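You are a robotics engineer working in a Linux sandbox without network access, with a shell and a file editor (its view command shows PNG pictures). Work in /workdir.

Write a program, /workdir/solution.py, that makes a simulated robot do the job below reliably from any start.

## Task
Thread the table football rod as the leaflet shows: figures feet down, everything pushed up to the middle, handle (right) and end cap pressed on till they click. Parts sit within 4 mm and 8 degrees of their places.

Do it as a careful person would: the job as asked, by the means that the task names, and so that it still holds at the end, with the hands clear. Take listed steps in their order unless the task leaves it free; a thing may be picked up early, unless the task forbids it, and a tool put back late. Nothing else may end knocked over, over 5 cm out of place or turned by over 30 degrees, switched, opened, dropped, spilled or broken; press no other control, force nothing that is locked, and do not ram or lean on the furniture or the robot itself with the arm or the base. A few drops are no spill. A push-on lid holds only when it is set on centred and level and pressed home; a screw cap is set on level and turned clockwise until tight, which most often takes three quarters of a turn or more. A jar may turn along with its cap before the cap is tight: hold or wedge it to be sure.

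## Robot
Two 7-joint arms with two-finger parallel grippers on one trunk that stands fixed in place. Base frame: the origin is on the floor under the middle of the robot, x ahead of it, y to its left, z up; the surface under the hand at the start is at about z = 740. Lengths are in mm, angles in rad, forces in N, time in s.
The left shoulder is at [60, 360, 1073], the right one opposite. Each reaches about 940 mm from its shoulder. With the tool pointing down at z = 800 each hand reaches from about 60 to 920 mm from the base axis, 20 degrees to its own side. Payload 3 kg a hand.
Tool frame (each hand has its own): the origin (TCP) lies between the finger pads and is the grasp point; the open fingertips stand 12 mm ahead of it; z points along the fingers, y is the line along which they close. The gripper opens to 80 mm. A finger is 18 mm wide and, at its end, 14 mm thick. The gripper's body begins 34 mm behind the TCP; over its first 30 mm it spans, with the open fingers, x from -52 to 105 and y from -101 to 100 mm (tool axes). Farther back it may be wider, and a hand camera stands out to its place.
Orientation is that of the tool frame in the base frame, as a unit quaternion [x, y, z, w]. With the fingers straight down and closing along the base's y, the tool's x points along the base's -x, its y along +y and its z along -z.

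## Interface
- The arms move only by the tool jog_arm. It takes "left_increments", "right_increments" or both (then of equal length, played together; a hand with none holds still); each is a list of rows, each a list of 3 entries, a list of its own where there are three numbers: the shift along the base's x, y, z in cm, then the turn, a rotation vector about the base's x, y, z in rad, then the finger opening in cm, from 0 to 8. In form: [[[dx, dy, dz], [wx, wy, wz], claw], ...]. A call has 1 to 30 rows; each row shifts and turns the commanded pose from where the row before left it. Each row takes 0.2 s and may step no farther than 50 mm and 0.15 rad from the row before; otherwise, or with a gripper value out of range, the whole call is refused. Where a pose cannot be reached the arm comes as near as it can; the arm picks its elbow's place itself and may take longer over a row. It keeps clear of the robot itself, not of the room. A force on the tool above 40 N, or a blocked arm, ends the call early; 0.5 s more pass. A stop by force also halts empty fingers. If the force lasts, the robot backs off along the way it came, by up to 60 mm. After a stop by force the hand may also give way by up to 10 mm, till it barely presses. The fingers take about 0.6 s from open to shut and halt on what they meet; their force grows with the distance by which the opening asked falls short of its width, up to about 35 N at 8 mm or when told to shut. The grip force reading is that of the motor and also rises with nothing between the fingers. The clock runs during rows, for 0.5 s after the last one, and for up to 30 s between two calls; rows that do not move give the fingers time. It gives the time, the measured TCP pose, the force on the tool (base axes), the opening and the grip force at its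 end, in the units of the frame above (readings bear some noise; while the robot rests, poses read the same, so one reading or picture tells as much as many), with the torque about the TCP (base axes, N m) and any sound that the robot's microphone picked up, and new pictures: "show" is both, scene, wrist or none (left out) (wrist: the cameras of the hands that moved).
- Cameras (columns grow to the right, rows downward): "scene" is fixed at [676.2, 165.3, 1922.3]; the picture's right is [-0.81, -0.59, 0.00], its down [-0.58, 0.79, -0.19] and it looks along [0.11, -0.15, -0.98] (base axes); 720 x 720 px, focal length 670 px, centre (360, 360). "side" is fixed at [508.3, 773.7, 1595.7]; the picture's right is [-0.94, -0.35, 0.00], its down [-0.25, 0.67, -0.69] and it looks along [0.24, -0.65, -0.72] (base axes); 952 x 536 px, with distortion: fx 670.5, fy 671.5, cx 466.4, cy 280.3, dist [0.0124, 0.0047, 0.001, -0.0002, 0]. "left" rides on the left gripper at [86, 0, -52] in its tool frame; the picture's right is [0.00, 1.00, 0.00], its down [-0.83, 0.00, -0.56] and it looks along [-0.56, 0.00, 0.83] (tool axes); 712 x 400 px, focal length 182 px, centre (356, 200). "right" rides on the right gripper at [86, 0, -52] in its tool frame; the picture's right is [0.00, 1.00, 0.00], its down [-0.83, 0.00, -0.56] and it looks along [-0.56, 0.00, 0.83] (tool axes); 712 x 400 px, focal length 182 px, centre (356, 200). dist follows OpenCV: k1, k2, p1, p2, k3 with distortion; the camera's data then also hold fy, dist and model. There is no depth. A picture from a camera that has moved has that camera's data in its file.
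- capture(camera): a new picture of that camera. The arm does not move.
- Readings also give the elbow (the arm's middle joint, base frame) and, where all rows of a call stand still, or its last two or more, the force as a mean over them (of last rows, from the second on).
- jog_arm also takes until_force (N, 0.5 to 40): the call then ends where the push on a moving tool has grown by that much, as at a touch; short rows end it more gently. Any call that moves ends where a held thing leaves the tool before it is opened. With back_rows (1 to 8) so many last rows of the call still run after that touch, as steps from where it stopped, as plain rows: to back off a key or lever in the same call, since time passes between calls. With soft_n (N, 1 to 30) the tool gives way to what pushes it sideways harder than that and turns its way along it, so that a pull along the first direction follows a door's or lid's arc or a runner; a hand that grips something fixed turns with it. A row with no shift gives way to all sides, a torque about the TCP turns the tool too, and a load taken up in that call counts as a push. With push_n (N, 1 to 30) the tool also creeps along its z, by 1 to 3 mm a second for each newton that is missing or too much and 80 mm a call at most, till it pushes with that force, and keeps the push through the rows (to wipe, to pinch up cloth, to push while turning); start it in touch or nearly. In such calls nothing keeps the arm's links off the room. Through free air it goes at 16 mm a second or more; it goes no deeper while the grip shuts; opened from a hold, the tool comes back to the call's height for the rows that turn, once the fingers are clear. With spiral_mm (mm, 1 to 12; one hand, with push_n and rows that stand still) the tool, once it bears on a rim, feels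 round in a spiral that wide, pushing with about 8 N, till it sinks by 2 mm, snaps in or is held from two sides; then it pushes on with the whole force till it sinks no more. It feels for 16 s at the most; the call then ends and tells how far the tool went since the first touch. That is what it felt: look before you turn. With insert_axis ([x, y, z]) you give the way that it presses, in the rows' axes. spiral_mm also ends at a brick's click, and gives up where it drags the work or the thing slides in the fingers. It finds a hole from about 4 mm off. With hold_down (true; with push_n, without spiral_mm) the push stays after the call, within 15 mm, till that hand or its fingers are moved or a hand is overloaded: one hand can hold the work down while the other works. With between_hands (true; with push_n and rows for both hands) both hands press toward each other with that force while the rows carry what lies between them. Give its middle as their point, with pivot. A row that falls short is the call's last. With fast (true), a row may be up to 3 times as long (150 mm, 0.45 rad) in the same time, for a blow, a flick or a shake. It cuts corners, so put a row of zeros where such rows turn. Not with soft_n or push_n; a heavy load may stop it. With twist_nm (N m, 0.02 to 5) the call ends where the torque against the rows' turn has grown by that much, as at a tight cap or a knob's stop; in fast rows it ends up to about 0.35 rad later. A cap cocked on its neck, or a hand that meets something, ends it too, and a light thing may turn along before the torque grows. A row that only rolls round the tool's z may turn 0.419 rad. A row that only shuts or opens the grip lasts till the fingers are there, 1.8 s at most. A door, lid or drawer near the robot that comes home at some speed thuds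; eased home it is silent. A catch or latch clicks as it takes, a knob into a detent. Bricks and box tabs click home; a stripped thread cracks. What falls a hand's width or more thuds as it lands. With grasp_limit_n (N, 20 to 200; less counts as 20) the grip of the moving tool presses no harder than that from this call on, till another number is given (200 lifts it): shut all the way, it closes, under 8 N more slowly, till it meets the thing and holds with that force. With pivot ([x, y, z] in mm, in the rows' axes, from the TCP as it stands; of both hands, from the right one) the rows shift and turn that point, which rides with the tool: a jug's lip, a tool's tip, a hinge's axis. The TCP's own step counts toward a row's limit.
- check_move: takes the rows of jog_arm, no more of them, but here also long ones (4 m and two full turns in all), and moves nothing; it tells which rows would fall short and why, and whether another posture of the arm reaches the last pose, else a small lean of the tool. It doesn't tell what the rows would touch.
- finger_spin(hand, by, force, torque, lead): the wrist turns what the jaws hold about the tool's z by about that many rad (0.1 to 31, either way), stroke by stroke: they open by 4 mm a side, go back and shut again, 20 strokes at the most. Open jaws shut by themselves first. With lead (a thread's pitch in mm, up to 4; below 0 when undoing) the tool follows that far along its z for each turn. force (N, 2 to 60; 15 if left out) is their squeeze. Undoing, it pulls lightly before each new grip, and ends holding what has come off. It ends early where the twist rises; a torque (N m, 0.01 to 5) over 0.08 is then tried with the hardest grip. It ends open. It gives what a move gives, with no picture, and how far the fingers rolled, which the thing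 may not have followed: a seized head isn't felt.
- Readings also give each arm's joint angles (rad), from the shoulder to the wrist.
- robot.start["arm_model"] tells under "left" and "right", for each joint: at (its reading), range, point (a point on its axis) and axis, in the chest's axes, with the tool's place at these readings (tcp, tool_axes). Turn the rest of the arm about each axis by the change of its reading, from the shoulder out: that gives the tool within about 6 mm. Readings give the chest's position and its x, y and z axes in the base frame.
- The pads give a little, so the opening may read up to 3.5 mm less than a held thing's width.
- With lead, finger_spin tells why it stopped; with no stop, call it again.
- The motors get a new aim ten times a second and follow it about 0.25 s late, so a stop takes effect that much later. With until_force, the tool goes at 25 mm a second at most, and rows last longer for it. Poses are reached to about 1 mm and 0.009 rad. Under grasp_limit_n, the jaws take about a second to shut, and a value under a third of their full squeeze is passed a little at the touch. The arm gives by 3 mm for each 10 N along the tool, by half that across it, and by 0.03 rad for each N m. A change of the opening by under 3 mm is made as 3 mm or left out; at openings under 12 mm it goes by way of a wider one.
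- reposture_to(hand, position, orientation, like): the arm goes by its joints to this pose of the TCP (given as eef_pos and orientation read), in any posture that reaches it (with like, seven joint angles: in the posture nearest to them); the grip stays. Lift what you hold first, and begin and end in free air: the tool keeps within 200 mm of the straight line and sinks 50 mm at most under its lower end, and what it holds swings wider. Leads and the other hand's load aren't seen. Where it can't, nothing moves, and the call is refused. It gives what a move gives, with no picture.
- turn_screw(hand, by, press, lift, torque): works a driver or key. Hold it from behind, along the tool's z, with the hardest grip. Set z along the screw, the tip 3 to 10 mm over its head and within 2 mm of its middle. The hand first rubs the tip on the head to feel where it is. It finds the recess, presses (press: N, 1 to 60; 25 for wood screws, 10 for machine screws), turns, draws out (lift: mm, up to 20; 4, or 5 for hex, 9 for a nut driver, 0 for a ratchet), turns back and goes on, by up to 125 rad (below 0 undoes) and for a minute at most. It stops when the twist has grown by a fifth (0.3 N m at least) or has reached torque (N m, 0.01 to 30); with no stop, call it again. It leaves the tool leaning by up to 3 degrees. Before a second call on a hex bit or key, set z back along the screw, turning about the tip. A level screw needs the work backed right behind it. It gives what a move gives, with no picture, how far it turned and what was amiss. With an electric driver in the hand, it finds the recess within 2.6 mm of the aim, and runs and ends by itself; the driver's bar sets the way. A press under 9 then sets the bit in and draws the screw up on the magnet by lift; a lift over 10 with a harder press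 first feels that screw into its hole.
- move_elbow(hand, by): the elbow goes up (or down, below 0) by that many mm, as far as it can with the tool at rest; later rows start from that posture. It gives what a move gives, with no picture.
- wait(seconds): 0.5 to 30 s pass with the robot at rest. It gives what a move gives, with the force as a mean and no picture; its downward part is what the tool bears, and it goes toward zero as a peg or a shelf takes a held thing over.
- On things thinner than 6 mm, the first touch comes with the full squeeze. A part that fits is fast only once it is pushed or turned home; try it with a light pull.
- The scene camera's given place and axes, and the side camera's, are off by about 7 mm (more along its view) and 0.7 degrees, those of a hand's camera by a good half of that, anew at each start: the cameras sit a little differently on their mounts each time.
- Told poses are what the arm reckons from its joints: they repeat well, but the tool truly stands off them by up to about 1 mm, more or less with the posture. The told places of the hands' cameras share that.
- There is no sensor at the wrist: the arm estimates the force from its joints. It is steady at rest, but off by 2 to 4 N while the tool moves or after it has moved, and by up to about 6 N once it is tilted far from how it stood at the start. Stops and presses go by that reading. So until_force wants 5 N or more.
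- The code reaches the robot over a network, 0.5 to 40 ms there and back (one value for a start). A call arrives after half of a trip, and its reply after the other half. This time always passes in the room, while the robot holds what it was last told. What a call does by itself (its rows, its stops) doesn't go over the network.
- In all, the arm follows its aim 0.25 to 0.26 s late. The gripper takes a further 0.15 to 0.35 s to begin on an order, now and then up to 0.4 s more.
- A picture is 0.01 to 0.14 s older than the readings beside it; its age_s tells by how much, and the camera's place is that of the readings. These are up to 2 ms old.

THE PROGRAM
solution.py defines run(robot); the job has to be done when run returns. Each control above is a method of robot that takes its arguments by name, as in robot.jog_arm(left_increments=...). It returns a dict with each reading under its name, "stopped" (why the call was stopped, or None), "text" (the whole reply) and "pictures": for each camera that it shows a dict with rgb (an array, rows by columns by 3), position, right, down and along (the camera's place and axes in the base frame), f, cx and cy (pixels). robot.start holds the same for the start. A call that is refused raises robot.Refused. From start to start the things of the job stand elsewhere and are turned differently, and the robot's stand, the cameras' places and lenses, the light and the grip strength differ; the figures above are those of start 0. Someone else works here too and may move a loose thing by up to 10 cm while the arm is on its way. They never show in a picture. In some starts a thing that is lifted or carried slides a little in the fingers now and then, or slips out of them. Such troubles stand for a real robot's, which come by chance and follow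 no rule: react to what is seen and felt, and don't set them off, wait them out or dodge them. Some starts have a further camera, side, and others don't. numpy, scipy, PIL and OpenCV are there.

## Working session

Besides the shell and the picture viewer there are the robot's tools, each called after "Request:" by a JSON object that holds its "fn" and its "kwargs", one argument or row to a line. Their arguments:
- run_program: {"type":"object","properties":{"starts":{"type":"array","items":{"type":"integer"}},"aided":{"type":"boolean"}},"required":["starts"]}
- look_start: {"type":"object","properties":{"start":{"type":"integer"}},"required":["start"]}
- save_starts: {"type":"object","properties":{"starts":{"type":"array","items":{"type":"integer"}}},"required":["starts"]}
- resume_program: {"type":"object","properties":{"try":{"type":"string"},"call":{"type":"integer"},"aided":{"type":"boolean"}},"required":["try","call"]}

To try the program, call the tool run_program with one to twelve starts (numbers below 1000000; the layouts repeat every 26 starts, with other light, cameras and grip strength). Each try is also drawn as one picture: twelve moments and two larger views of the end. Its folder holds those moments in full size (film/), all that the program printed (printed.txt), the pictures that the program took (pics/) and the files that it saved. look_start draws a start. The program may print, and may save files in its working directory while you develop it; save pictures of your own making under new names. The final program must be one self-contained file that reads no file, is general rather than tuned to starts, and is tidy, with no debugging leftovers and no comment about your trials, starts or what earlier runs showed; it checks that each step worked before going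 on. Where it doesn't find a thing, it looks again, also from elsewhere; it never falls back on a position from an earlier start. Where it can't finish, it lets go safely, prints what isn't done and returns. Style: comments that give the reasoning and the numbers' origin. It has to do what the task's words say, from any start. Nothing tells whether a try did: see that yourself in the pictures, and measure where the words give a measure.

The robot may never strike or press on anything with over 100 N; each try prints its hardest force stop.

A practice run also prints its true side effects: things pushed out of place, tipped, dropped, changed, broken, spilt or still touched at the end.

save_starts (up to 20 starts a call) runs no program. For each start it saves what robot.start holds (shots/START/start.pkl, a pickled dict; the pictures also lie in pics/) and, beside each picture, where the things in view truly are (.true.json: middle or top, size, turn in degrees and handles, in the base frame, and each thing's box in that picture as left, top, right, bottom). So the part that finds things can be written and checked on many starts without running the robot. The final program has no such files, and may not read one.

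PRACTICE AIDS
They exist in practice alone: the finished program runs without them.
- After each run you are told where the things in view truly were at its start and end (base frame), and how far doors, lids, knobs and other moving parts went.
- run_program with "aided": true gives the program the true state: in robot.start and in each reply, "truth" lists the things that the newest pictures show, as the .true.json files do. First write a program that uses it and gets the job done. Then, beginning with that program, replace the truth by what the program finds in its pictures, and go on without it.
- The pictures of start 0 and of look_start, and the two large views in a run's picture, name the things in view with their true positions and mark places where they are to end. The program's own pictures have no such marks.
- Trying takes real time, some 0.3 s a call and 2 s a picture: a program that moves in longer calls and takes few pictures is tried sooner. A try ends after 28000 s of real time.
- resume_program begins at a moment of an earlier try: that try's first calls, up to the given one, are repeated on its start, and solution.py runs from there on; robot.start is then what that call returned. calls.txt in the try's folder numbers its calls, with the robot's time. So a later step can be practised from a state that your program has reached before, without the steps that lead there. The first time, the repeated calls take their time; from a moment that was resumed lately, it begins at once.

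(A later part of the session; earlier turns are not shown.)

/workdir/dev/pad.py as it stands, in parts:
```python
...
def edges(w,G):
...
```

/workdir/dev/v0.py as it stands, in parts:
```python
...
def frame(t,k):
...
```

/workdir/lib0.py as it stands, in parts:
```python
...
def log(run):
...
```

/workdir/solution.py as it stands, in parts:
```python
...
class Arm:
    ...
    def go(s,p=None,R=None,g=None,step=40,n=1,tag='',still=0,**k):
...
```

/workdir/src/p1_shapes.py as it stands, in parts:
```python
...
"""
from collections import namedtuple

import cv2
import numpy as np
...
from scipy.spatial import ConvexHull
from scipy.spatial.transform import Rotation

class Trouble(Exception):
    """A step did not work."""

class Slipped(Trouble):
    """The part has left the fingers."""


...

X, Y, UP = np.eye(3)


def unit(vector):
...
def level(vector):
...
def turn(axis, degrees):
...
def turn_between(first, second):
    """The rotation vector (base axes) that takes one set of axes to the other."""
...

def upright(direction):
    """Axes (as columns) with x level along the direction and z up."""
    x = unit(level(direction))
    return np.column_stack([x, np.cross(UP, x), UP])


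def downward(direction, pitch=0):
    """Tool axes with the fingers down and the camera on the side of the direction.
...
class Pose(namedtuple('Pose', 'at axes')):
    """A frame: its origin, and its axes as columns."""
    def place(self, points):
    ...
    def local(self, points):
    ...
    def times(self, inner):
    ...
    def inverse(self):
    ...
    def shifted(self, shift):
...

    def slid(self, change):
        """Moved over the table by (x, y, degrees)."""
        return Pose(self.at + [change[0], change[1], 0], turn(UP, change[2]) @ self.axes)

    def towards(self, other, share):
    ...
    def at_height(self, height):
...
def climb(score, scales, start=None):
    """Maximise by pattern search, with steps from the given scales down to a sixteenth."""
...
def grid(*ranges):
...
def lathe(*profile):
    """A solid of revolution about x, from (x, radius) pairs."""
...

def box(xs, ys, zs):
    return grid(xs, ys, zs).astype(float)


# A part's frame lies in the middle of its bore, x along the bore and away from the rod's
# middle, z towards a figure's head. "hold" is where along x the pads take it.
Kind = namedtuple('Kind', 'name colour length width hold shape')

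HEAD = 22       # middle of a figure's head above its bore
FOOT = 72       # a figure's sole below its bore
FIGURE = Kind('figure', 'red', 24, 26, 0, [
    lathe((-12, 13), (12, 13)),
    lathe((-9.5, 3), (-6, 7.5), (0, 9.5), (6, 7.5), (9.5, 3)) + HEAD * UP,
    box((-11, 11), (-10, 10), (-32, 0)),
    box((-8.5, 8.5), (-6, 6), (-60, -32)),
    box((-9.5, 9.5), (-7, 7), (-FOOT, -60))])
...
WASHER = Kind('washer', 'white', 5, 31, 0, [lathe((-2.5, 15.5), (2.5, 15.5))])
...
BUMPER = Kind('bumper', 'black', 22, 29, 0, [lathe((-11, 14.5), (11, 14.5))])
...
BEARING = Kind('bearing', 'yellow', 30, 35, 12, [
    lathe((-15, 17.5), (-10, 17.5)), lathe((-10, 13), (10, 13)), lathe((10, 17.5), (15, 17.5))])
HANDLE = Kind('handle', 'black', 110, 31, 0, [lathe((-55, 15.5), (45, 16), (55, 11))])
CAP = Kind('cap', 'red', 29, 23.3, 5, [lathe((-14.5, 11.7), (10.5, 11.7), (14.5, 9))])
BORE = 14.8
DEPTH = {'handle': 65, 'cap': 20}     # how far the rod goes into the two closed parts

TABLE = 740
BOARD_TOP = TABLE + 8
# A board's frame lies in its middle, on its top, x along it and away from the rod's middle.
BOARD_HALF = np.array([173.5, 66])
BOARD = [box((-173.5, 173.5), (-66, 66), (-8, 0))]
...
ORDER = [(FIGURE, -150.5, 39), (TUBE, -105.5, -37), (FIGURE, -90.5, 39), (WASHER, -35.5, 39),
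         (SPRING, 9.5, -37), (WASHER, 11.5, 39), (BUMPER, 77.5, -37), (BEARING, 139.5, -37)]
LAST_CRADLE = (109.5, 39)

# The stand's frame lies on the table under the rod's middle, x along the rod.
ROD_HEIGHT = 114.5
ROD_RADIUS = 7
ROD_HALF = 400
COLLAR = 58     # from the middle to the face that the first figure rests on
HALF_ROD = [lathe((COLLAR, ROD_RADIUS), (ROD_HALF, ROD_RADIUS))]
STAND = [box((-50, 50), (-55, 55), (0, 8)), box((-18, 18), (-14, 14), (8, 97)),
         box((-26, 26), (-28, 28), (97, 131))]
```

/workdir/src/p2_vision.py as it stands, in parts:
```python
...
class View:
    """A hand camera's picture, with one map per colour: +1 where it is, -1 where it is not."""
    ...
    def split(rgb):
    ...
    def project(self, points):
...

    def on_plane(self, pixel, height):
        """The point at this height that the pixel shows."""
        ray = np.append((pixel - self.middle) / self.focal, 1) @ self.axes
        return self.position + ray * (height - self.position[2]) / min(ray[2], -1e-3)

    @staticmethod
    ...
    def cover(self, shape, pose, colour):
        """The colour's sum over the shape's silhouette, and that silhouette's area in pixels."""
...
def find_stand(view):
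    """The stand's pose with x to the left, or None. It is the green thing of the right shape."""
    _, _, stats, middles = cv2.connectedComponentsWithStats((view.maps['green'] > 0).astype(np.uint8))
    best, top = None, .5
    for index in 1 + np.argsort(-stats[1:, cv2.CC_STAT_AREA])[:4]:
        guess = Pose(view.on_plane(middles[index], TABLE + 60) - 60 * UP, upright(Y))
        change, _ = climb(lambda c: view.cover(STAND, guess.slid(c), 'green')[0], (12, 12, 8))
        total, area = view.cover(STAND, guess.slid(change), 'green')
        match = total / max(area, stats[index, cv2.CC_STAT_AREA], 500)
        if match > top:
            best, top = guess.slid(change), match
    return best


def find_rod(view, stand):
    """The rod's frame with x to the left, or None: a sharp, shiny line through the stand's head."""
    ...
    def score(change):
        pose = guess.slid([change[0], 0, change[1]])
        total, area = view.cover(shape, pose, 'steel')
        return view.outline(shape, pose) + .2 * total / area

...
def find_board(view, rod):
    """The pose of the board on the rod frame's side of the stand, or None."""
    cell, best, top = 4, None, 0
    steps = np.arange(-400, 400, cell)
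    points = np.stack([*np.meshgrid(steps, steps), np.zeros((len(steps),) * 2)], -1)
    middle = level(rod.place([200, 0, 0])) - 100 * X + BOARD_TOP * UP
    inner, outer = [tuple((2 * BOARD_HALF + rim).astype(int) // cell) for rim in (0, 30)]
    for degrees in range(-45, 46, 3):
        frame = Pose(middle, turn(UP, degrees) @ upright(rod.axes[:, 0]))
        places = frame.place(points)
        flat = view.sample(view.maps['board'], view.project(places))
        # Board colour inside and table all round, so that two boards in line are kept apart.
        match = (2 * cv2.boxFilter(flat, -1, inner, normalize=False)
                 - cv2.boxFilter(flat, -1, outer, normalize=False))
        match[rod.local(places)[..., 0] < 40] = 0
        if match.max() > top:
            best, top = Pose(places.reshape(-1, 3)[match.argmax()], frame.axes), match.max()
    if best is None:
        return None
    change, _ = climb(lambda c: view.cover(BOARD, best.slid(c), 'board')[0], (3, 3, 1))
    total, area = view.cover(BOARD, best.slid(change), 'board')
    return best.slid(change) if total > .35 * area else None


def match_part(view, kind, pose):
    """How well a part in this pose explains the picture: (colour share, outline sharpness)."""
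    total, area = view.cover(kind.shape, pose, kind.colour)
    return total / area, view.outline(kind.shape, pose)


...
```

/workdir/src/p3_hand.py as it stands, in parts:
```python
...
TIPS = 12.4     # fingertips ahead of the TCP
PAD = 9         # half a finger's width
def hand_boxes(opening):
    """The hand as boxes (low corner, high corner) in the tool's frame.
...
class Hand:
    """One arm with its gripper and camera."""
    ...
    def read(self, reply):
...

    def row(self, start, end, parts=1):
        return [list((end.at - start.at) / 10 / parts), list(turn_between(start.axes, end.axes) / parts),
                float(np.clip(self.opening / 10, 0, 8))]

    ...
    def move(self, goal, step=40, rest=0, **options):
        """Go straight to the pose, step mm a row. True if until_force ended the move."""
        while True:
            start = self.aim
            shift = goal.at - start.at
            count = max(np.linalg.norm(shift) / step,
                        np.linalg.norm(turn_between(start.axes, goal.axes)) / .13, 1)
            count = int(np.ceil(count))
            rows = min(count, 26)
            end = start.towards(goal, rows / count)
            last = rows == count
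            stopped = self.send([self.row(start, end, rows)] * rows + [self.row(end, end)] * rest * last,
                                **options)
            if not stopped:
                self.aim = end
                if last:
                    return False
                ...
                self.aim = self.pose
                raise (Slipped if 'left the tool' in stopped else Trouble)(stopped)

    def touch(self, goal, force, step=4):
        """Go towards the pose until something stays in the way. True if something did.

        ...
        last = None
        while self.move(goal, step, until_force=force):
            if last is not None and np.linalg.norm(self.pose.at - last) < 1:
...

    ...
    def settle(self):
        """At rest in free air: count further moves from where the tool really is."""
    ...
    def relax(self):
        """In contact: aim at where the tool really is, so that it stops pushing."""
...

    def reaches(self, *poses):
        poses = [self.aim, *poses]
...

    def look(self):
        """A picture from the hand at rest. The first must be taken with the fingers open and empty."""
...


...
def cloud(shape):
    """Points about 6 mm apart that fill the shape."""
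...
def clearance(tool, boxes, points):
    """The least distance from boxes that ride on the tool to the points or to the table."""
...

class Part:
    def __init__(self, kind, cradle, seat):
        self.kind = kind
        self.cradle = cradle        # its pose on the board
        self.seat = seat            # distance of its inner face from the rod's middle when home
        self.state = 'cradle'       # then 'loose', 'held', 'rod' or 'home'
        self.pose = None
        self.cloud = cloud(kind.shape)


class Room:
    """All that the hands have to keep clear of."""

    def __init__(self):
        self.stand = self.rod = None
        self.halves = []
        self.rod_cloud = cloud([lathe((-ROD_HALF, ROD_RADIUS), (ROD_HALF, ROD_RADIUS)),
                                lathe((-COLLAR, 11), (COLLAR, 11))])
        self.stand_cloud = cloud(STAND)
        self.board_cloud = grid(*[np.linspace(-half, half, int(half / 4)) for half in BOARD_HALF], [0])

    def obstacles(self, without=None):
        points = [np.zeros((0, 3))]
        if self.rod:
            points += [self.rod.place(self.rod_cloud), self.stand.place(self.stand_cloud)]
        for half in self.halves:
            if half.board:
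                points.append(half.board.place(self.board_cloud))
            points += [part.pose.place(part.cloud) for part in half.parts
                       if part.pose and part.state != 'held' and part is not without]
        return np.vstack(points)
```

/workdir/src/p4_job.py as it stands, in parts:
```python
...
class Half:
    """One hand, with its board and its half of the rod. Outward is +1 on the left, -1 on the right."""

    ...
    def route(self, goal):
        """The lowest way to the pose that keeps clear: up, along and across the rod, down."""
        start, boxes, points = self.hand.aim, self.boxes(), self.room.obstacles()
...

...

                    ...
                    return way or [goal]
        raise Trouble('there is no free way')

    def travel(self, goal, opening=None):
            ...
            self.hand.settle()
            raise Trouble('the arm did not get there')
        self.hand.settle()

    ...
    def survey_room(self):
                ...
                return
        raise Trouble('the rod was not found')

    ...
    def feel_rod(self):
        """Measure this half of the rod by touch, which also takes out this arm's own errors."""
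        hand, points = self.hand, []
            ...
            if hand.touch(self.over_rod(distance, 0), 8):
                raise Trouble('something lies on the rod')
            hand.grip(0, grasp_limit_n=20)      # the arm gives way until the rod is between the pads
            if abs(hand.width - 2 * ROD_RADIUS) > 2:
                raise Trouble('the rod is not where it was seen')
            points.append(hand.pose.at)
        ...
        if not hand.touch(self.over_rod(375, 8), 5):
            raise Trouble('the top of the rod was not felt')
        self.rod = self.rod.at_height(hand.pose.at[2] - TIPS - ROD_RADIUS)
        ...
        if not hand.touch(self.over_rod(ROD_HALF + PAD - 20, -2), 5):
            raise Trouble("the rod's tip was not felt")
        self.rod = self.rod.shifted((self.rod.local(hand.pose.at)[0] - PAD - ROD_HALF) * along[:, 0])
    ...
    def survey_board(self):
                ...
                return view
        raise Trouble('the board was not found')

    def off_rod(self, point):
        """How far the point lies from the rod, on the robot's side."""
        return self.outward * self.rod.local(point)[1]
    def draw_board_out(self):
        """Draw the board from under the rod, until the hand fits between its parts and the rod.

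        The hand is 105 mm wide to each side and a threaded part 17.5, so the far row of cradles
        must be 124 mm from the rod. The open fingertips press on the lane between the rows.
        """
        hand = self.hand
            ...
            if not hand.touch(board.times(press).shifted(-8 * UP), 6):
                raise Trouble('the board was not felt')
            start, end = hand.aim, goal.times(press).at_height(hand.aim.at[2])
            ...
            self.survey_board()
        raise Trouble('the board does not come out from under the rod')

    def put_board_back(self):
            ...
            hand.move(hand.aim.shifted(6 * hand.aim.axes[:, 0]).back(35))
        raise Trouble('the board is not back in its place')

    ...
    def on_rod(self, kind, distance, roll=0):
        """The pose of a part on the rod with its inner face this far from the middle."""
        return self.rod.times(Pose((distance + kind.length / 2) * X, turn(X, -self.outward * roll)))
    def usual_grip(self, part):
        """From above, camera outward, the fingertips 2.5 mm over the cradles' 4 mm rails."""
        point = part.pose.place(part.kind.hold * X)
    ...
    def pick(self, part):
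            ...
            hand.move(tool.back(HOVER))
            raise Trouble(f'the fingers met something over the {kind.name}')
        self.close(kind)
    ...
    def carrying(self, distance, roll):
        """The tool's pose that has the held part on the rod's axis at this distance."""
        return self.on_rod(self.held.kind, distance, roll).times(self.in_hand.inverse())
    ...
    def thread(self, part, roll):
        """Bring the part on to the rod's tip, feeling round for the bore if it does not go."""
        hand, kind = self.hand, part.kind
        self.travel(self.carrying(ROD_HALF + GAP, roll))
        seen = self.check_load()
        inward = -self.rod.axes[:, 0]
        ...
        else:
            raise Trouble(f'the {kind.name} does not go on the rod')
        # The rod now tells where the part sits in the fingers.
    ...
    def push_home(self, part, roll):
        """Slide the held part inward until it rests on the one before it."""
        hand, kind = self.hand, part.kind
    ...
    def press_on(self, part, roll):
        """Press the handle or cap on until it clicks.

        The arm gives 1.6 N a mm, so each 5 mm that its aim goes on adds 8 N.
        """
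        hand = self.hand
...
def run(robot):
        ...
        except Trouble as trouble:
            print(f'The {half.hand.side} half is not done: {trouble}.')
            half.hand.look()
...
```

View /workdir/v/a.png

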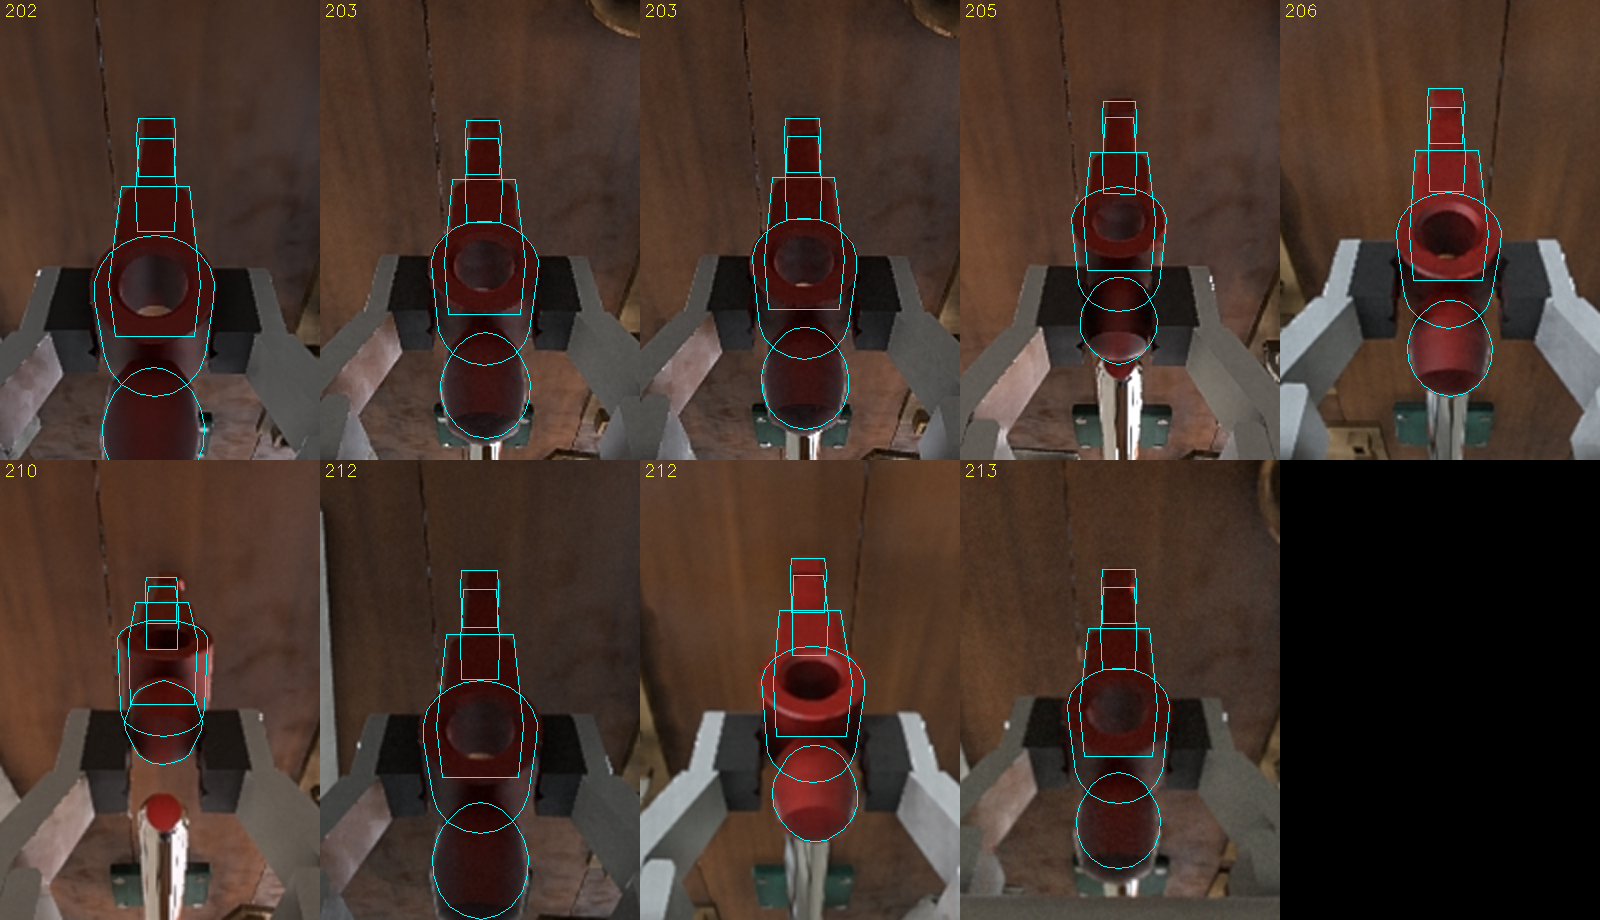

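```bash
cd /workdir && mkdir -p old && cp -r src old/src_019 && python3 - <<'E'
import re
p=open('src/p1_shapes.py').read()
p=p.replace('''    def slid(self, change):
        """Moved over the table by (x, y, degrees)."""
        return Pose(self.at + [change[0], change[1], 0], turn(UP, change[2]) @ self.axes)
''','''    def slid(self, x, y, degrees, z=0):
        """Moved and turned over the table."""
        return Pose(self.at + [x, y, z], turn(UP, degrees) @ self.axes)

    def swung(self, point, axes):
        """Turned about a point."""
        return Pose(point + axes @ (self.at - point), axes @ self.axes)
''')
p=p.replace('''def upright(direction):''','''def degrees_between(first, second):
    return np.degrees(np.linalg.norm(turn_between(first, second)))


def upright(direction):''')
p=p.replace('''X, Y, UP = np.eye(3)
''','''X, Y, UP = SAME = np.eye(3)
''')
p=p.replace('''def box(xs, ys, zs):
    return grid(xs, ys, zs).astype(float)
''','''def box(xs, ys, zs):
    return grid(xs, ys, zs).astype(float)


def sphere(radius):
    return lathe(*[(radius * np.cos(a), radius * np.sin(a)) for a in np.linspace(.2, np.pi - .2, 7)])
''')
p=p.replace('''BORE = 14.8
DEPTH = {'handle': 65, 'cap': 20}     # how far the rod goes into the two closed parts
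''','''BORE = 14.8
DEPTH = {'handle': 65, 'cap': 20}     # how far the rod goes into the two closed parts
# The game's ball lies in a dish, which has to be left alone.
BALL = Kind('ball', 'white', 35, 35, 0, [sphere(17.5)])
DISH = [lathe((0, 42), (42, 42)) @ turn(Y, 90)]
''')
p=p.replace('''TABLE = 740
''','''TABLE = 740
TABLE_HALF = 615    # the table's ends, from the rod's middle
TABLE_EDGE = 262    # its near edge, from the rod
''')
p=p.replace('''LAST_CRADLE = (109.5, 39)
''','''LAST_CRADLE = (109.5, 39)


def cradle_shape(kind):
    """What stands up from the board round a part: a socket, a slot or two rails."""
    if kind is FIGURE:
        return [box((-14, 14), (-12, 12), (0, 12))]
    if kind is WASHER:
        return [box((-6.5, 6.5), (-14, 14), (0, 9))]
    return [box((-kind.length / 2, kind.length / 2), (y - 2, y + 2), (0, 4)) for y in (-12.5, 12.5)]


def resting_poses(kind):
    """The ways in which a part comes to rest on a level support, its usual way first."""
    if kind is FIGURE:      # on its feet, on its back, on its side
        return [Pose(FOOT * UP, SAME), Pose(13 * UP, turn(X, 85)), Pose(12 * UP, turn(Y, 90))]
    ends = () if kind.length > 50 else (-90, 90) if kind is CAP else (-90,)
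    return [Pose(kind.width / 2 * UP, SAME)] + [Pose(kind.length / 2 * UP, turn(Y, end)) for end in ends]

''')
open('src/p1_shapes.py','w').write(p)

p=open('src/p2_vision.py').read()
p=p.replace('guess.slid(c)','guess.slid(*c)').replace('guess.slid(change)','guess.slid(*change)').replace('best.slid(c)','best.slid(*c)').replace('best.slid(change)','best.slid(*change)')
p=p.replace('guess.slid([change[0], 0, change[1]])','guess.slid(change[0], 0, change[1])')
p=p.replace('''    def on_plane(self, pixel, height):
        """The point at this height that the pixel shows."""
        ray = np.append((pixel - self.middle) / self.focal, 1) @ self.axes
        return self.position + ray * (height - self.position[2]) / min(ray[2], -1e-3)
''','''    def on_plane(self, pixels, height):
        """The points at this height that the pixels show."""
        rays = (pixels - self.middle) / self.focal @ self.axes[:2] + self.axes[2]
        return self.position + rays * (height - self.position[2]) / np.minimum(rays[..., 2:], -1e-3)

    def hide(self, solids):
        """Make the picture say nothing about the colour of what lies behind these solids."""
        for solid in solids:
            if ((solid - self.position) @ self.axes[2]).min() > 5:
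                outline = cv2.convexHull(np.round(self.project(solid) - .5).astype(np.int32))
                for values in self.maps.values():
                    cv2.fillConvexPoly(values, outline, 0)
                    cv2.polylines(values, [outline], True, 0, 3)
''')
p=p[:p.index('def match_part')]+'''def edges(view, kind, pose):
    """A part's shape with the circles of the end face that the camera sees."""
    side = np.sign(pose.local(view.position)[0])
    if kind is BALL or (kind.name in DEPTH and side > 0):
        return kind.shape
    face = side * kind.length / 2
    return kind.shape + [lathe((face, BORE / 2)), lathe((face, kind.width / 2))]


def looks_right(view, kind, pose):
    """Whether the picture shows the part in this pose.

    Where a part is, its outline's sharpness is about .6 and its colour's share about .8; bare
    wood gives .2 and -1. A washer has less colour, for its bore and for the shade on its face.
    """
    total, area = view.cover(kind.shape, pose, kind.colour)
    return view.outline(kind.shape, pose) > .4 and total / area > (-.2 if kind is WASHER else .25)


def fit_resting(views, kind, guess, scales):
    """Slide a part over its support till it lies on its pictures: (pose, score).

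    The scales are the first steps in x, y, degrees and height; 0 leaves that one as it is.
    """
    areas = [view.cover(kind.shape, guess, kind.colour)[1] for view in views]

    def score(change):
        pose = guess.slid(*change)
        return np.mean([view.cover(kind.shape, pose, kind.colour)[0] / area + view.outline(kind.shape, pose)
                        for view, area in zip(views, areas)])

    change, top = climb(score, scales)
    return guess.slid(*change), top


def sightings(view, kind, room, ways):
    """Poses on the table or a board in which the picture may show the part, the best first."""
    pixels = np.stack(np.meshgrid(*map(np.arange, view.size)), -1) + .5
    mask = (cv2.blur(view.maps[kind.colour], (3, 3)) > 0) & room.on_table(view.on_plane(pixels, TABLE + 10))
    mask = cv2.morphologyEx(mask.astype(np.uint8), cv2.MORPH_CLOSE, np.ones((3, 3)))
    _, _, stats, middles = cv2.connectedComponentsWithStats(mask)
    corners = np.vstack(kind.shape)
    middle = (corners.min(0) + corners.max(0)) / 2
    found = []
    for index in 1 + np.argsort(-stats[1:, cv2.CC_STAT_AREA])[:8]:
        size, options = stats[index, cv2.CC_STAT_AREA], []

        def score(pose):
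            total, area = view.cover(kind.shape, pose, kind.colour)
            return total / max(area, size) + view.outline(edges(view, kind, pose), pose)

        for way in ways:
            rise = way.place(middle)[2]
            support = room.support(view.on_plane(middles[index], TABLE + 4 + rise))
            point = view.on_plane(middles[index], support + rise)
            start = Pose(point - way.axes @ middle, way.axes)
            if not .15 < size / view.cover(kind.shape, start, kind.colour)[1] < 8:
                continue
            # A part that lies one way or the other is tried both ways, since they look much alike.
            one_way = kind.name in DEPTH or kind is FIGURE
            for yaws in np.arange(0, 360, 15).reshape(2, -1)[:1 + one_way]:
                guess = max((start.swung(point, turn(UP, yaw)) for yaw in yaws), key=score)
                change, top = climb(lambda c: score(guess.slid(*c)), (4, 4, 8))
                options.append((top, guess.slid(*change)))
        if options:
            found.append(max(options, key=lambda option: option[0]))
    return sorted(found, key=lambda option: -option[0])


def fit_held_figure(view, tool, guess):
    """A held figure's pose. It can only have moved in the pads' plane: two shifts and a turn."""
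    shape = edges(view, FIGURE, guess)
    down = unit(tool.axes[2, [0, 2]]) * -1

    def moved(change):
        along, across = change[1] * down, change[0] * down[::-1] * [1, -1]
        shift = tool.axes[:, [0, 2]] @ (along + across)
        return guess.swung(tool.at, turn(tool.axes[:, 1], change[2])).shifted(shift)

    area = view.cover(FIGURE.shape, guess, 'red')[1]

    def colour(change):
        return view.cover(FIGURE.shape, moved(change), 'red')[0] / area

    def outline(change):
        # Small moves are likelier, which settles what a single view leaves open.
        return view.outline(shape, moved(change)) - .01 * np.linalg.norm(change / [2, 8, 4])

    # The colour finds it from afar. Shade takes the colour away, so the outline has the last word.
    starts = sorted(grid((-8., 0, 8), np.arange(-4, 37, 4), np.arange(-30, 31, 10)), key=colour)[-3:]
    starts = [climb(lambda c: colour(c) + outline(c), (2, 2, 4), start)[0] for start in starts]
    changes = [climb(outline, (1, 1, 2), start)[0] for start in [np.zeros(3), *starts]]
    return moved(max(changes, key=lambda c: outline(c) + .2 * colour(c)))
'''
open('src/p2_vision.py','w').write(p)
E
cat > dev/t3b.py <<'E'
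import sys,glob,re; sys.path.insert(0,'/workdir/dev'); sys.path.insert(0,'/workdir')
from t1 import *
R=[]
for run in sorted(glob.glob('/workdir/runs/019*')):
    L=log(run);N=open(run+'/notes.txt').read().split('\n')
    for i,l in enumerate(N):
        if 'held figure' in l:
            k=int(re.search(r'pic (\d+)',N[i-1]).group(1));x=L[k];v=View(x['pic'],x['pos'],x['cast']);tool=Pose(x['p'],x['R'])
            g=tool.times(Pose(np.array([0,0,4.]),np.diag([1.,-1,-1])))
            t0=time.time();p=fit_held_figure(v,tool,g);c=np.r_[g.local(p.at)[[0,2]],degrees_between(g.axes,p.axes)]
            R.append(c)
            if abs(c[1])>2.5 or abs(c[2])>3: print(run[-3:],k,x['w'],c,round(time.time()-t0,1),looks_right(v,FIGURE,p))
R=np.array(R);R=R[abs(R[:,1])<5];print(R.mean(0),R.std(0),R.min(0),R.max(0))
E
python3 dev/t3b.py
```

```text
203 4 25.2 [ 0.3 -3.3  0.6] 0.5 True
203 10 25.2 [-0.  -4.6  0.2] 0.3 True
205 4 25.6 [-0.5 -2.9  0.6] 0.4 True
205 11 16.3 [ -1.3 -21.3   0.4] 0.3 True
206 35 25.1 [ -2.9 -10.2   4.9] 0.4 True
210 10 16.3 [ -1.8 -29.6  14.2] 0.4 True
212 41 24.7 [  1.9 -13.1   0.8] 0.4 True
[ 0.1 -0.9  0.6] [0.4 1.1 0.6] [-1.2 -4.6  0. ] [1.4 0.5 2. ]
```

```bash
cd /workdir && python3 - <<'E'
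p=open('src/p3_hand.py').read()
a=p.index('    def row(self');b=p.index('    def touch(self')
p=p[:a]+'''    def rows(self, poses):
        claw = float(np.clip(self.opening / 10, 0, 8))
        return {self.side + '_increments': [
            [list((end.at - start.at) / 10), list(turn_between(start.axes, end.axes)), claw]
            for start, end in zip(poses, poses[1:])]}

    def move(self, *way, step=40, turning=7.5, wait=0, rest=0, **options):
        """Go through the poses in straight lines. True if until_force ended the move.

        A row goes step mm and turning degrees at most. Wait and rest are still rows before and after.
        """
        poses = [self.aim] * (1 + wait)
        for index, goal in enumerate(way, 1):
            start = poses[-1]
            count = int(np.ceil(max(np.linalg.norm(goal.at - start.at) / step,
                                    degrees_between(start.axes, goal.axes) / turning, 1)))
            poses += [start.towards(goal, row / count) for row in range(1, count + 1)]
            poses += [goal] * (rest if index == len(way) else 1)    # a still row keeps a corner sharp
        for first in range(0, len(poses) - 1, 30):
            batch = poses[first:first + 31]
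            reply = self.robot.jog_arm(**self.rows(batch), **options)
            self.read(reply)
            stopped = reply['stopped']
            if not stopped:
                self.aim = batch[-1]
            elif 'as much as was asked' in stopped:
                # The arm's aim is then on the line, as far on as the tool got.
                shift = batch[-1].at - batch[0].at
                share = (self.pose.at - batch[0].at) @ shift / max(shift @ shift, 1e-6)
                self.aim = batch[0].towards(batch[-1], share)
                return True
            else:
                self.aim = self.pose
                raise (Slipped if 'left the tool' in stopped else Trouble)(stopped)
        return False

'''+p[b:]
p=p.replace("while self.move(goal, step, until_force=force):","while self.move(goal, step=step, until_force=force):")
a=p.index('    def reaches(self');b=p.index('    def look(self')
p=p[:a]+'''    def reaches(self, *way):
        try:
            return 'short' not in self.robot.check_move(**self.rows([self.aim, *way]))['text']
        except self.robot.Refused:
            return False

'''+p[b:]
a=p.index('class Part:')
p=p[:a]+'''class Part:
    """Its state is 'cradle', 'loose' (lying elsewhere), 'lost', 'held', 'rod' or 'home'."""

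    def __init__(self, kind, cradle, seat):
        self.kind = kind
        self.cradle = cradle        # its pose on the board
        self.seat = seat            # distance of its inner face from the rod's middle when home
        self.state, self.pose = 'cradle', None
        self.cloud = cloud(kind.shape)


class Room:
    """All that the hands have to keep clear of."""

    def __init__(self):
        self.stand = self.rod = self.dish = None
        self.halves = []
        self.rod_shape = [lathe((-ROD_HALF, ROD_RADIUS), (ROD_HALF, ROD_RADIUS)),
                          lathe((-COLLAR, 11), (COLLAR, 11))]
        self.clouds = {'rod': cloud(self.rod_shape), 'stand': cloud(STAND), 'dish': cloud(DISH)}

    def parts(self, without=None):
        """The parts whose place is known, outside the hands."""
        return [part for half in self.halves for part in half.parts
                if part.pose and part.state not in ('held', 'lost') and part is not without]

    def obstacles(self, without=None):
        points = [np.zeros((0, 3))]
        points += [getattr(self, name).place(cloud) for name, cloud in self.clouds.items() if getattr(self, name)]
        points += [half.board.place(half.board_cloud) for half in self.halves if half.board]
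        points += [part.pose.place(part.cloud) for part in self.parts(without)]
        if self.rod:
            # The leaflets lean back at 52 degrees, from 55 mm behind the rod or behind a stray part.
            foot = max([55] + [20 - self.rod.local(part.pose.at)[1] for part in self.parts()])
            points.append(self.stand.place(grid(np.arange(-600, 600, 10), np.arange(0, 280, 10))
                                           @ [X, [0, -.62, .79]] - foot * Y))
        return np.vstack(points)

    def solids(self, without=None):
        """The known things that could be taken for a part in a picture."""
        things = [(self.rod, self.rod_shape), (self.stand, STAND), (self.dish, [BALL.shape[0] + 22 * UP])]
        things += [(part.pose, part.kind.shape) for part in self.parts(without)]
        return [pose.place(solid) for pose, shape in things if pose for solid in shape]

    def on_table(self, points, margin=0):
        """Whether points lie over the table, up to where the arms' reach ends behind the rod."""
        along, near = np.moveaxis(self.rod.local(points), -1, 0)[:2]
        return (abs(along) < TABLE_HALF - margin) & (near < TABLE_EDGE - margin) & (near > -120)

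    def support(self, point):
        """The height of the table or board under the point."""
        over = any((abs(half.board.local(point)[:2]) < BOARD_HALF).all() for half in self.halves if half.board)
        return BOARD_TOP if over else TABLE
'''
open('src/p3_hand.py','w').write(p)
E
cat > src/p4_grips.py <<'E'


# ---------------------------------------------------------------- ways to take a part

WIDE = downward(-X)     # the camera on the robot's side of the hand sees the table's whole width
HOVER = 62              # from this far behind its grip a part is seen well ahead of the fingers
GAP = 10                # between a carried part and the rod's tip
FLIP = np.diag([1., -1, -1])
PAD_MIDDLE = 4.5        # ahead of the TCP

# The tool's pose, the part's pose once the pads have lined it up, the width between the pads,
# the opening to come with, and a cost: the degrees by which it all strays from an easy grip.
Grip = namedtuple('Grip', 'tool part width opening cost')


def heading(axes):
    """Degrees by which the wrist is turned from WIDE. It turns about 130 either way."""
    return np.degrees(np.arctan2(axes[0, 1], axes[1, 1]))


def holds(kind, pose):
    """Where level pads can close on a resting part: (point, camera's direction, width, cost)."""
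    bore = pose.axes[:, 0]
    if kind is FIGURE:
        body = pose.axes[:, 2]
        if abs(bore[2]) > .7:       # on its side: across the hub or the chest
            places = [(0 * UP, body, 26, 0), (-22 * UP, body, 20, 15)]
        elif abs(body[2]) > .7:     # on its feet
            places = [(0 * UP, bore, 26, 0)]
        else:                       # on its back: by its sides, far enough from the bore to pass the rod
            places = [(-25 * UP, body, 22, 0), (-46 * UP, body, 17, 25)]
    elif abs(bore[2]) > .7:         # standing on an end: near the top, from any side
        top = np.sign(bore[2]) * (kind.hold if kind is BEARING else max(kind.length / 2 - 9, 0))
        places = [(top * X, turn(UP, degrees) @ X, kind.width, 0) for degrees in range(0, 180, 15)]
    elif kind.length > 50:
        places = [(along * X, bore, kind.width, abs(along - kind.hold) / 4) for along in (-35, -15, 0, 15, 35)]
    else:                           # across, or else by its ends
        alongs = {kind.hold, -kind.hold} if kind is BEARING else [kind.hold]
        places = [(along * X, bore, kind.width, 0) for along in alongs]
        places.append((0 * X, np.cross(UP, bore), kind.length, 10))
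    return [(pose.place(point), side * direction, width, cost)
            for point, direction, width, cost in places for side in (1, -1)]


def grips(kind, pose):
    """All grips on a resting part, with the part in the pads' middle."""
    # A long part may also be taken askew, and the closing pads turn it.
    skews = (0, -20, 20, -40, 40) if kind.length > 50 or kind is FIGURE else (0,)
    for point, direction, width, cost in holds(kind, pose):
        for skew, pitch in grid(skews, (0, 12, 24, -12, -22, -32, -40)):
            swing, angle = turn(UP, skew), np.radians(abs(skew))
            axes = downward(swing @ direction, pitch)
            opening = width / np.cos(angle) + 2 * PAD * np.tan(angle)
            if abs(heading(axes)) < 130:
                for play in 16, 9:
                    yield Grip(Pose(point, axes).back(PAD_MIDDLE), pose.swung(point, swing), width, opening + play,
                               cost + abs(pitch) / 2 + 1.5 * abs(skew) + 16 - play + abs(heading(axes)) / 30)


def fitted(grip, points, own):
    """The grip with the fingers as deep as there is room, or None.

    Own are the part's points, which only the rest of the hand has to keep clear of.
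    """
    boxes, down = hand_boxes(grip.opening), -grip.tool.axes[2]
    # From the pads' middle to the lowest place of their front edge.
    lowest = np.array([np.clip(down[0] * 25, -PAD, PAD), 0, TIPS - PAD_MIDDLE])
    for share in 0, .3, .5, .7:
        tool = grip.tool.shifted(grip.tool.axes @ lowest * -share)
        if clearance(tool, boxes, points) > (1.5 if share < .7 else 0) and clearance(tool, boxes[:3], own) > 0:
            free = all(clearance(tool.back(way), boxes, points) > 2 for way in (12, 25, 45, HOVER))
            return grip._replace(tool=tool) if free else None
    return None


def seatings(kind, in_hand, outward):
    """How a held part may be turned on the rod, as (cost, its axes in the rod's frame).

    The hand must come from above or from beyond the tip, never from the rod's side of the part.
    """
    for flip in [SAME] if kind.name in DEPTH else [SAME, turn(UP, 180)]:
        tool = flip @ in_hand.axes.T
        back = -tool[:, 2]
        pitch = np.degrees(np.arcsin(np.clip(back[0], -1, 1)))
        if -25 < pitch < 80:
            for lean in 0, 20, 35:
                axes = turn(X, np.degrees(np.arctan2(back[1], back[2])) - outward * lean) @ flip
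                camera_inward = (axes @ in_hand.axes.T)[0, 0] < -.1
                if kind is not FIGURE or axes[2, 2] > -.75:     # feet up, it would not swing down
                    yield abs(pitch) / 2 + lean / 3 + 25 * camera_inward, axes
E
cat > src/p5_job.py <<'E'


# ---------------------------------------------------------------- the job

class Half:
    """One hand, with its board and its half of the rod. Outward is +1 on the left, -1 on the right."""

    def __init__(self, robot, room, side, outward, last):
        self.hand, self.room, self.outward = Hand(robot, side), room, outward
        self.rod = None         # at the rod's middle, x along this half
        self.board = self.board_home = None
        # The part in the fingers, the grip that took it, and its pose in the tool's frame.
        self.held = self.grip = self.in_hand = None
        self.seating = SAME     # the axes that it is to have in the rod's frame
        self.parts, seat = [], COLLAR
        points = [grid(*[np.linspace(-half, half, int(half / 3)) for half in BOARD_HALF], [0])]
        for kind, along, across in ORDER + [(last, *LAST_CRADLE)]:
            cradle = resting_poses(kind)[0].shifted([along, -outward * across, 0])
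            self.parts.append(Part(kind, cradle, ROD_HALF - DEPTH[kind.name] if kind is last else seat))
            points.append(cloud(cradle_shape(kind)) + level(cradle.at))
            seat += kind.length
        self.board_cloud = np.vstack(points)
        room.halves.append(self)

    def note(self, *what):
        pass

    # ------------------------------------------------------------ getting about

    def boxes(self):
        """The hand with its load."""
        load = [self.in_hand.place(solid) for solid in self.held.kind.shape] if self.held else []
        return (hand_boxes(max(self.hand.opening, self.hand.width))
                + [(solid.min(0), solid.max(0)) for solid in load])

    def first_free(self, ways, margin):
        """The first of the ways that keeps the margin all along, without repeated poses."""
        boxes, points = self.boxes(), self.room.obstacles()

        def steps(first, second):
            return np.linalg.norm(second.at - first.at) / 8 + degrees_between(first.axes, second.axes) / 3.5

        for way in ways:
            way = way[:1] + [pose for before, pose in zip(way, way[1:]) if steps(before, pose) > .01]
            if all(clearance(first.towards(second, share), boxes, points) > margin
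                   for first, second in zip(way, way[1:])
                   for share in np.linspace(0, 1, int(steps(first, second)) + 2)):
                return way
        return None

    @staticmethod
    def turned_via(first, last):
        """A pose between two that are turned so far apart that the wrist must go by way of WIDE."""
        far = abs(heading(first.axes) - heading(last.axes)) > 150
        return [Pose((first.at + last.at) / 2, WIDE)] if far else []

    def route(self, goal):
        """The lowest way to the pose that keeps clear: up, along and across the rod, down."""
        start, boxes, points = self.hand.aim, self.boxes(), self.room.obstacles()
        margin = min(8, clearance(start, boxes, points) - 1, clearance(goal, boxes, points) - 1)

        def ways():
            lowest = max(start.at[2], goal.at[2])
            for height in [lowest, *[h for h in TABLE + np.arange(130, 330, 20) if h > lowest + 5]]:
                first, last = start.at_height(height), goal.at_height(height)
                yield [start, first, *self.turned_via(first, last), last, goal]
                # Under the rod, the hand has to go in and out from the robot's side.
                for aside in 40, 90:
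                    out, back_in = start.shifted(-aside * X), goal.shifted(-aside * X)
                    for lead, tail in ([start, out], [goal]), ([start], [back_in, goal]):
                        first, last = lead[-1].at_height(height), tail[0].at_height(height)
                        yield [*lead, first, *self.turned_via(first, last), last, *tail]

        way = self.first_free(ways(), max(margin, 0))
        if way is None:
            # The hand stands nearer to something than it should: leave upward, and come from high up.
            first, last = start.at_height(TABLE + 300), goal.at_height(TABLE + 300)
            way = self.first_free([[first, *self.turned_via(first, last), last, goal]], 0)
        if way is None:
            raise Trouble('there is no free way')
        return way[1:] if len(way) > 1 and way[0] is start else way

    def travel(self, goal, opening=None):
        hand = self.hand
        if opening is not None:
            hand.opening = opening
        hand.move(*self.route(goal), step=30 if self.held else 40, rest=1)
        self.arrive(goal)

    def arrive(self, goal):
        self.hand.settle()
        if np.linalg.norm(self.hand.pose.at - goal.at) > 12:
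            raise Trouble('the arm did not get there')

    def carry(self, goal):
        """Take the held part to the rod's tip so that it has little to fall, and nothing to hit.

        It goes low, down the free lane of the board. It crosses to the rod only beyond the tip,
        since the hand could not get at a part that lay under the rod.
        """
        hand, start = self.hand, self.hand.aim
        along, aside = self.rod.local(start.at)[:2]
        beyond = max(self.rod.local(goal.at)[0], ROD_HALF + 40)
        lane = aside
        if self.room.support(start.at) > TABLE and any(part.state == 'cradle' for part in self.parts):
            lane = self.rod.local(self.board.place(self.board.local(start.at) * X))[1]

        def ways():
            for height in start.at[2] + np.arange(16, 200, 8):
                first = Pose(self.rod.place([along, lane, 0]), start.axes).at_height(height)
                corner = Pose(self.rod.place([beyond, lane, 0]), goal.axes).at_height(height)
                last = Pose(self.rod.place([beyond, self.outward * 45, 0]), goal.axes)
                last = last.at_height(max(height, goal.at[2]))
                for rise in [], [corner.at_height(last.at[2])]:
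                    yield [start.at_height(height), first, *self.turned_via(first, corner), corner, *rise, last, goal]

        way = self.first_free(ways(), 4)
        if way is None:
            return self.travel(goal)
        hand.move(start.shifted(8 * UP), *way, step=30)
        self.arrive(goal)

    def park(self):
        self.travel(Pose(np.array([450, self.outward * 420, TABLE + 310]), WIDE))

    def overview(self, x, y, height):
        self.travel(Pose(np.array([x, y, TABLE + height]), WIDE), 80)
        return self.hand.look()

    # ------------------------------------------------------------ the rod

    def survey_room(self):
        """Find the stand, the rod, both boards and the dish from high over the table."""
        room = self.room
        for x, y in (700, 0), (720, 120), (680, -120), (740, -40), (640, 60):
            view = self.overview(x, y, 310)
            stand = find_stand(view)
            rod = stand and find_rod(view, stand)
            if rod:
                room.rod, room.stand = rod, rod.at_height(TABLE)
                for half in room.halves:
                    half.rod = Pose(rod.at, upright(half.outward * rod.axes[:, 0]))
                    half.set_board(find_board(view, half.rod))
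                return
        raise Trouble('the rod was not found')

    def find_dish(self, view):
        view.hide(self.hand_solids() + self.room.solids())
        for _, pose in sightings(view, BALL, self.room, [Pose(22 * UP, SAME)]):
            self.note('ball', pose.at, _, looks_right(view, BALL, pose))
            if self.off_rod(pose.at) > 0 and self.room.support(pose.at) == TABLE and looks_right(view, BALL, pose):
                self.room.dish = Pose(pose.at, SAME).at_height(TABLE)
                return

    def hand_solids(self):
        return [self.hand.pose.place(box(*zip(low, high))) for low, high in hand_boxes(self.hand.width)[3:]]

    def over_rod(self, distance, height=0):
        return Pose(self.rod.place([distance, 0, height]), self.rod.axes @ FLIP)

    def off_rod(self, point):
        """How far the point lies from the rod, on the robot's side."""
        return self.outward * self.rod.local(point)[1]

    def feel_rod(self):
        """Measure this half of the rod by touch, which also takes out this arm's own errors."""
        hand, points = self.hand, []
        for distance in 240, 375:
            self.travel(self.over_rod(distance, 55), 50)
            if hand.touch(self.over_rod(distance, 0), 8):
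                raise Trouble('something lies on the rod')
            hand.grip(0, grasp_limit_n=20)      # the arm gives way until the rod is between the pads
            if abs(hand.width - 2 * ROD_RADIUS) > 2:
                raise Trouble('the rod is not where it was seen')
            points.append(hand.pose.at)
            hand.relax()
            hand.grip(40)
            hand.move(hand.aim.back(45))
        along = upright(points[1] - points[0])
        self.rod = Pose(level(points[1]) - 375 * along[:, 0] + self.rod.at[2] * UP, along)

        hand.grip(0, grasp_limit_n=200)
        if not hand.touch(self.over_rod(375, 8), 5):
            raise Trouble('the top of the rod was not felt')
        self.rod = self.rod.at_height(hand.pose.at[2] - TIPS - ROD_RADIUS)
        hand.move(self.over_rod(375, 40))
        self.travel(self.over_rod(ROD_HALF + PAD + 25, -2))
        if not hand.touch(self.over_rod(ROD_HALF + PAD - 20, -2), 5):
            raise Trouble("the rod's tip was not felt")
        self.rod = self.rod.shifted((self.rod.local(hand.pose.at)[0] - PAD - ROD_HALF) * along[:, 0])
        hand.move(self.over_rod(ROD_HALF + PAD + 20, 20))
        self.room.rod = Pose(self.rod.at, upright(self.outward * along[:, 0]))

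    # ------------------------------------------------------------ the board

    def set_board(self, board):
        if board:
            self.board = board
            for part in self.parts:
                if part.state == 'cradle':
                    part.pose = board.times(part.cradle)

    def survey_board(self):
        middle = self.board.at if self.board else self.rod.place([220, 0, 0]) - 140 * X
        for back, aside, height in (25, 0, 210), (0, 80, 260), (50, -80, 300):
            view = self.overview(middle[0] - back, middle[1] + aside, height)
            board = find_board(view, self.rod)
            if board:
                self.set_board(board)
                self.board_home = self.board_home or board
                return view
        raise Trouble('the board was not found')

    def drag_board(self, goal):
        """Press the open fingertips on the lane between the cradles, and slide the board along."""
        hand, board = self.hand, self.board
        goal = goal.shifted(7 * unit(goal.at - board.at))   # the arm lags the pull by this much
        press = Pose(np.array([-10, 7 * self.outward, TIPS]), downward(self.outward * Y, 6))
        self.travel(board.times(press).shifted(30 * UP), 80)
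        if not hand.touch(board.times(press).shifted(-8 * UP), 6):
            raise Trouble('the board was not felt')
        start, end = hand.aim, goal.times(press).at_height(hand.aim.at[2])
        # It has to be one call of at most 30 rows, for the press to last.
        hand.move(end, step=max(6, np.linalg.norm(end.at - start.at) / 25),
                  turning=max(1.4, degrees_between(start.axes, end.axes) / 25), wait=4, push_n=24)
        hand.settle()
        hand.move(hand.aim.shifted(45 * UP), step=15, rest=2)
        hand.settle()
        self.set_board(goal)

    def draw_board_out(self):
        """Draw the board from under the rod, until the hand fits between its parts and the rod.

        The hand is 105 mm wide to each side and a threaded part 17.5, so the far row of cradles
        must be 124 mm from the rod. Returns the last view of the board.
        """
        for _ in range(4):
            view = self.survey_board()
            if all(self.off_rod(part.pose.at) > 124 for part in self.parts if part.state == 'cradle'):
                return view
            way = LAST_CRADLE[1] + 138 - self.off_rod(self.board.at)
            self.drag_board(Pose(self.board.at + way * self.outward * self.rod.axes[:, 1], self.rod.axes))
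        raise Trouble('the board does not come out from under the rod')

    def put_board_back(self):
        for _ in range(4):
            self.survey_board()
            board, home = self.board, self.board_home
            if np.linalg.norm(home.at - board.at) < 25 and degrees_between(board.axes, home.axes) < 15:
                return
            self.drag_board(board.towards(home, .88))     # short of it, to keep the hand off the rod
        raise Trouble('the board is not back in its place')

    # ------------------------------------------------------------ looking for a part

    def look_down_on(self, point):
        """A picture from straight above, where a wrong height does not shift the place."""
        hand, points = self.hand, self.room.obstacles()
        for nearer, height in (0, 130), (0, 165), (40, 165), (0, 200), (60, 200), (120, 200):
            for axes in WIDE, downward(self.outward * Y):
                camera = level(point) - nearer * X + (TABLE + height) * UP
                tool = Pose(camera - axes @ hand.mount, axes)
                # The rod must not stand between the camera and the point.
                past_rod = camera + (point - camera) * (height - ROD_HEIGHT) / height
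                hidden = abs(self.off_rod(past_rod)) < 18 and self.rod.local(past_rod)[0] < ROD_HALF + 10
                if not hidden and clearance(tool, hand_boxes(80), points) > 10 and hand.reaches(tool):
                    self.travel(tool, 80)
                    return hand.look()
        return None

    def search_table(self, part, view):
        """Look closely at what may be the part in the view. True if it was."""
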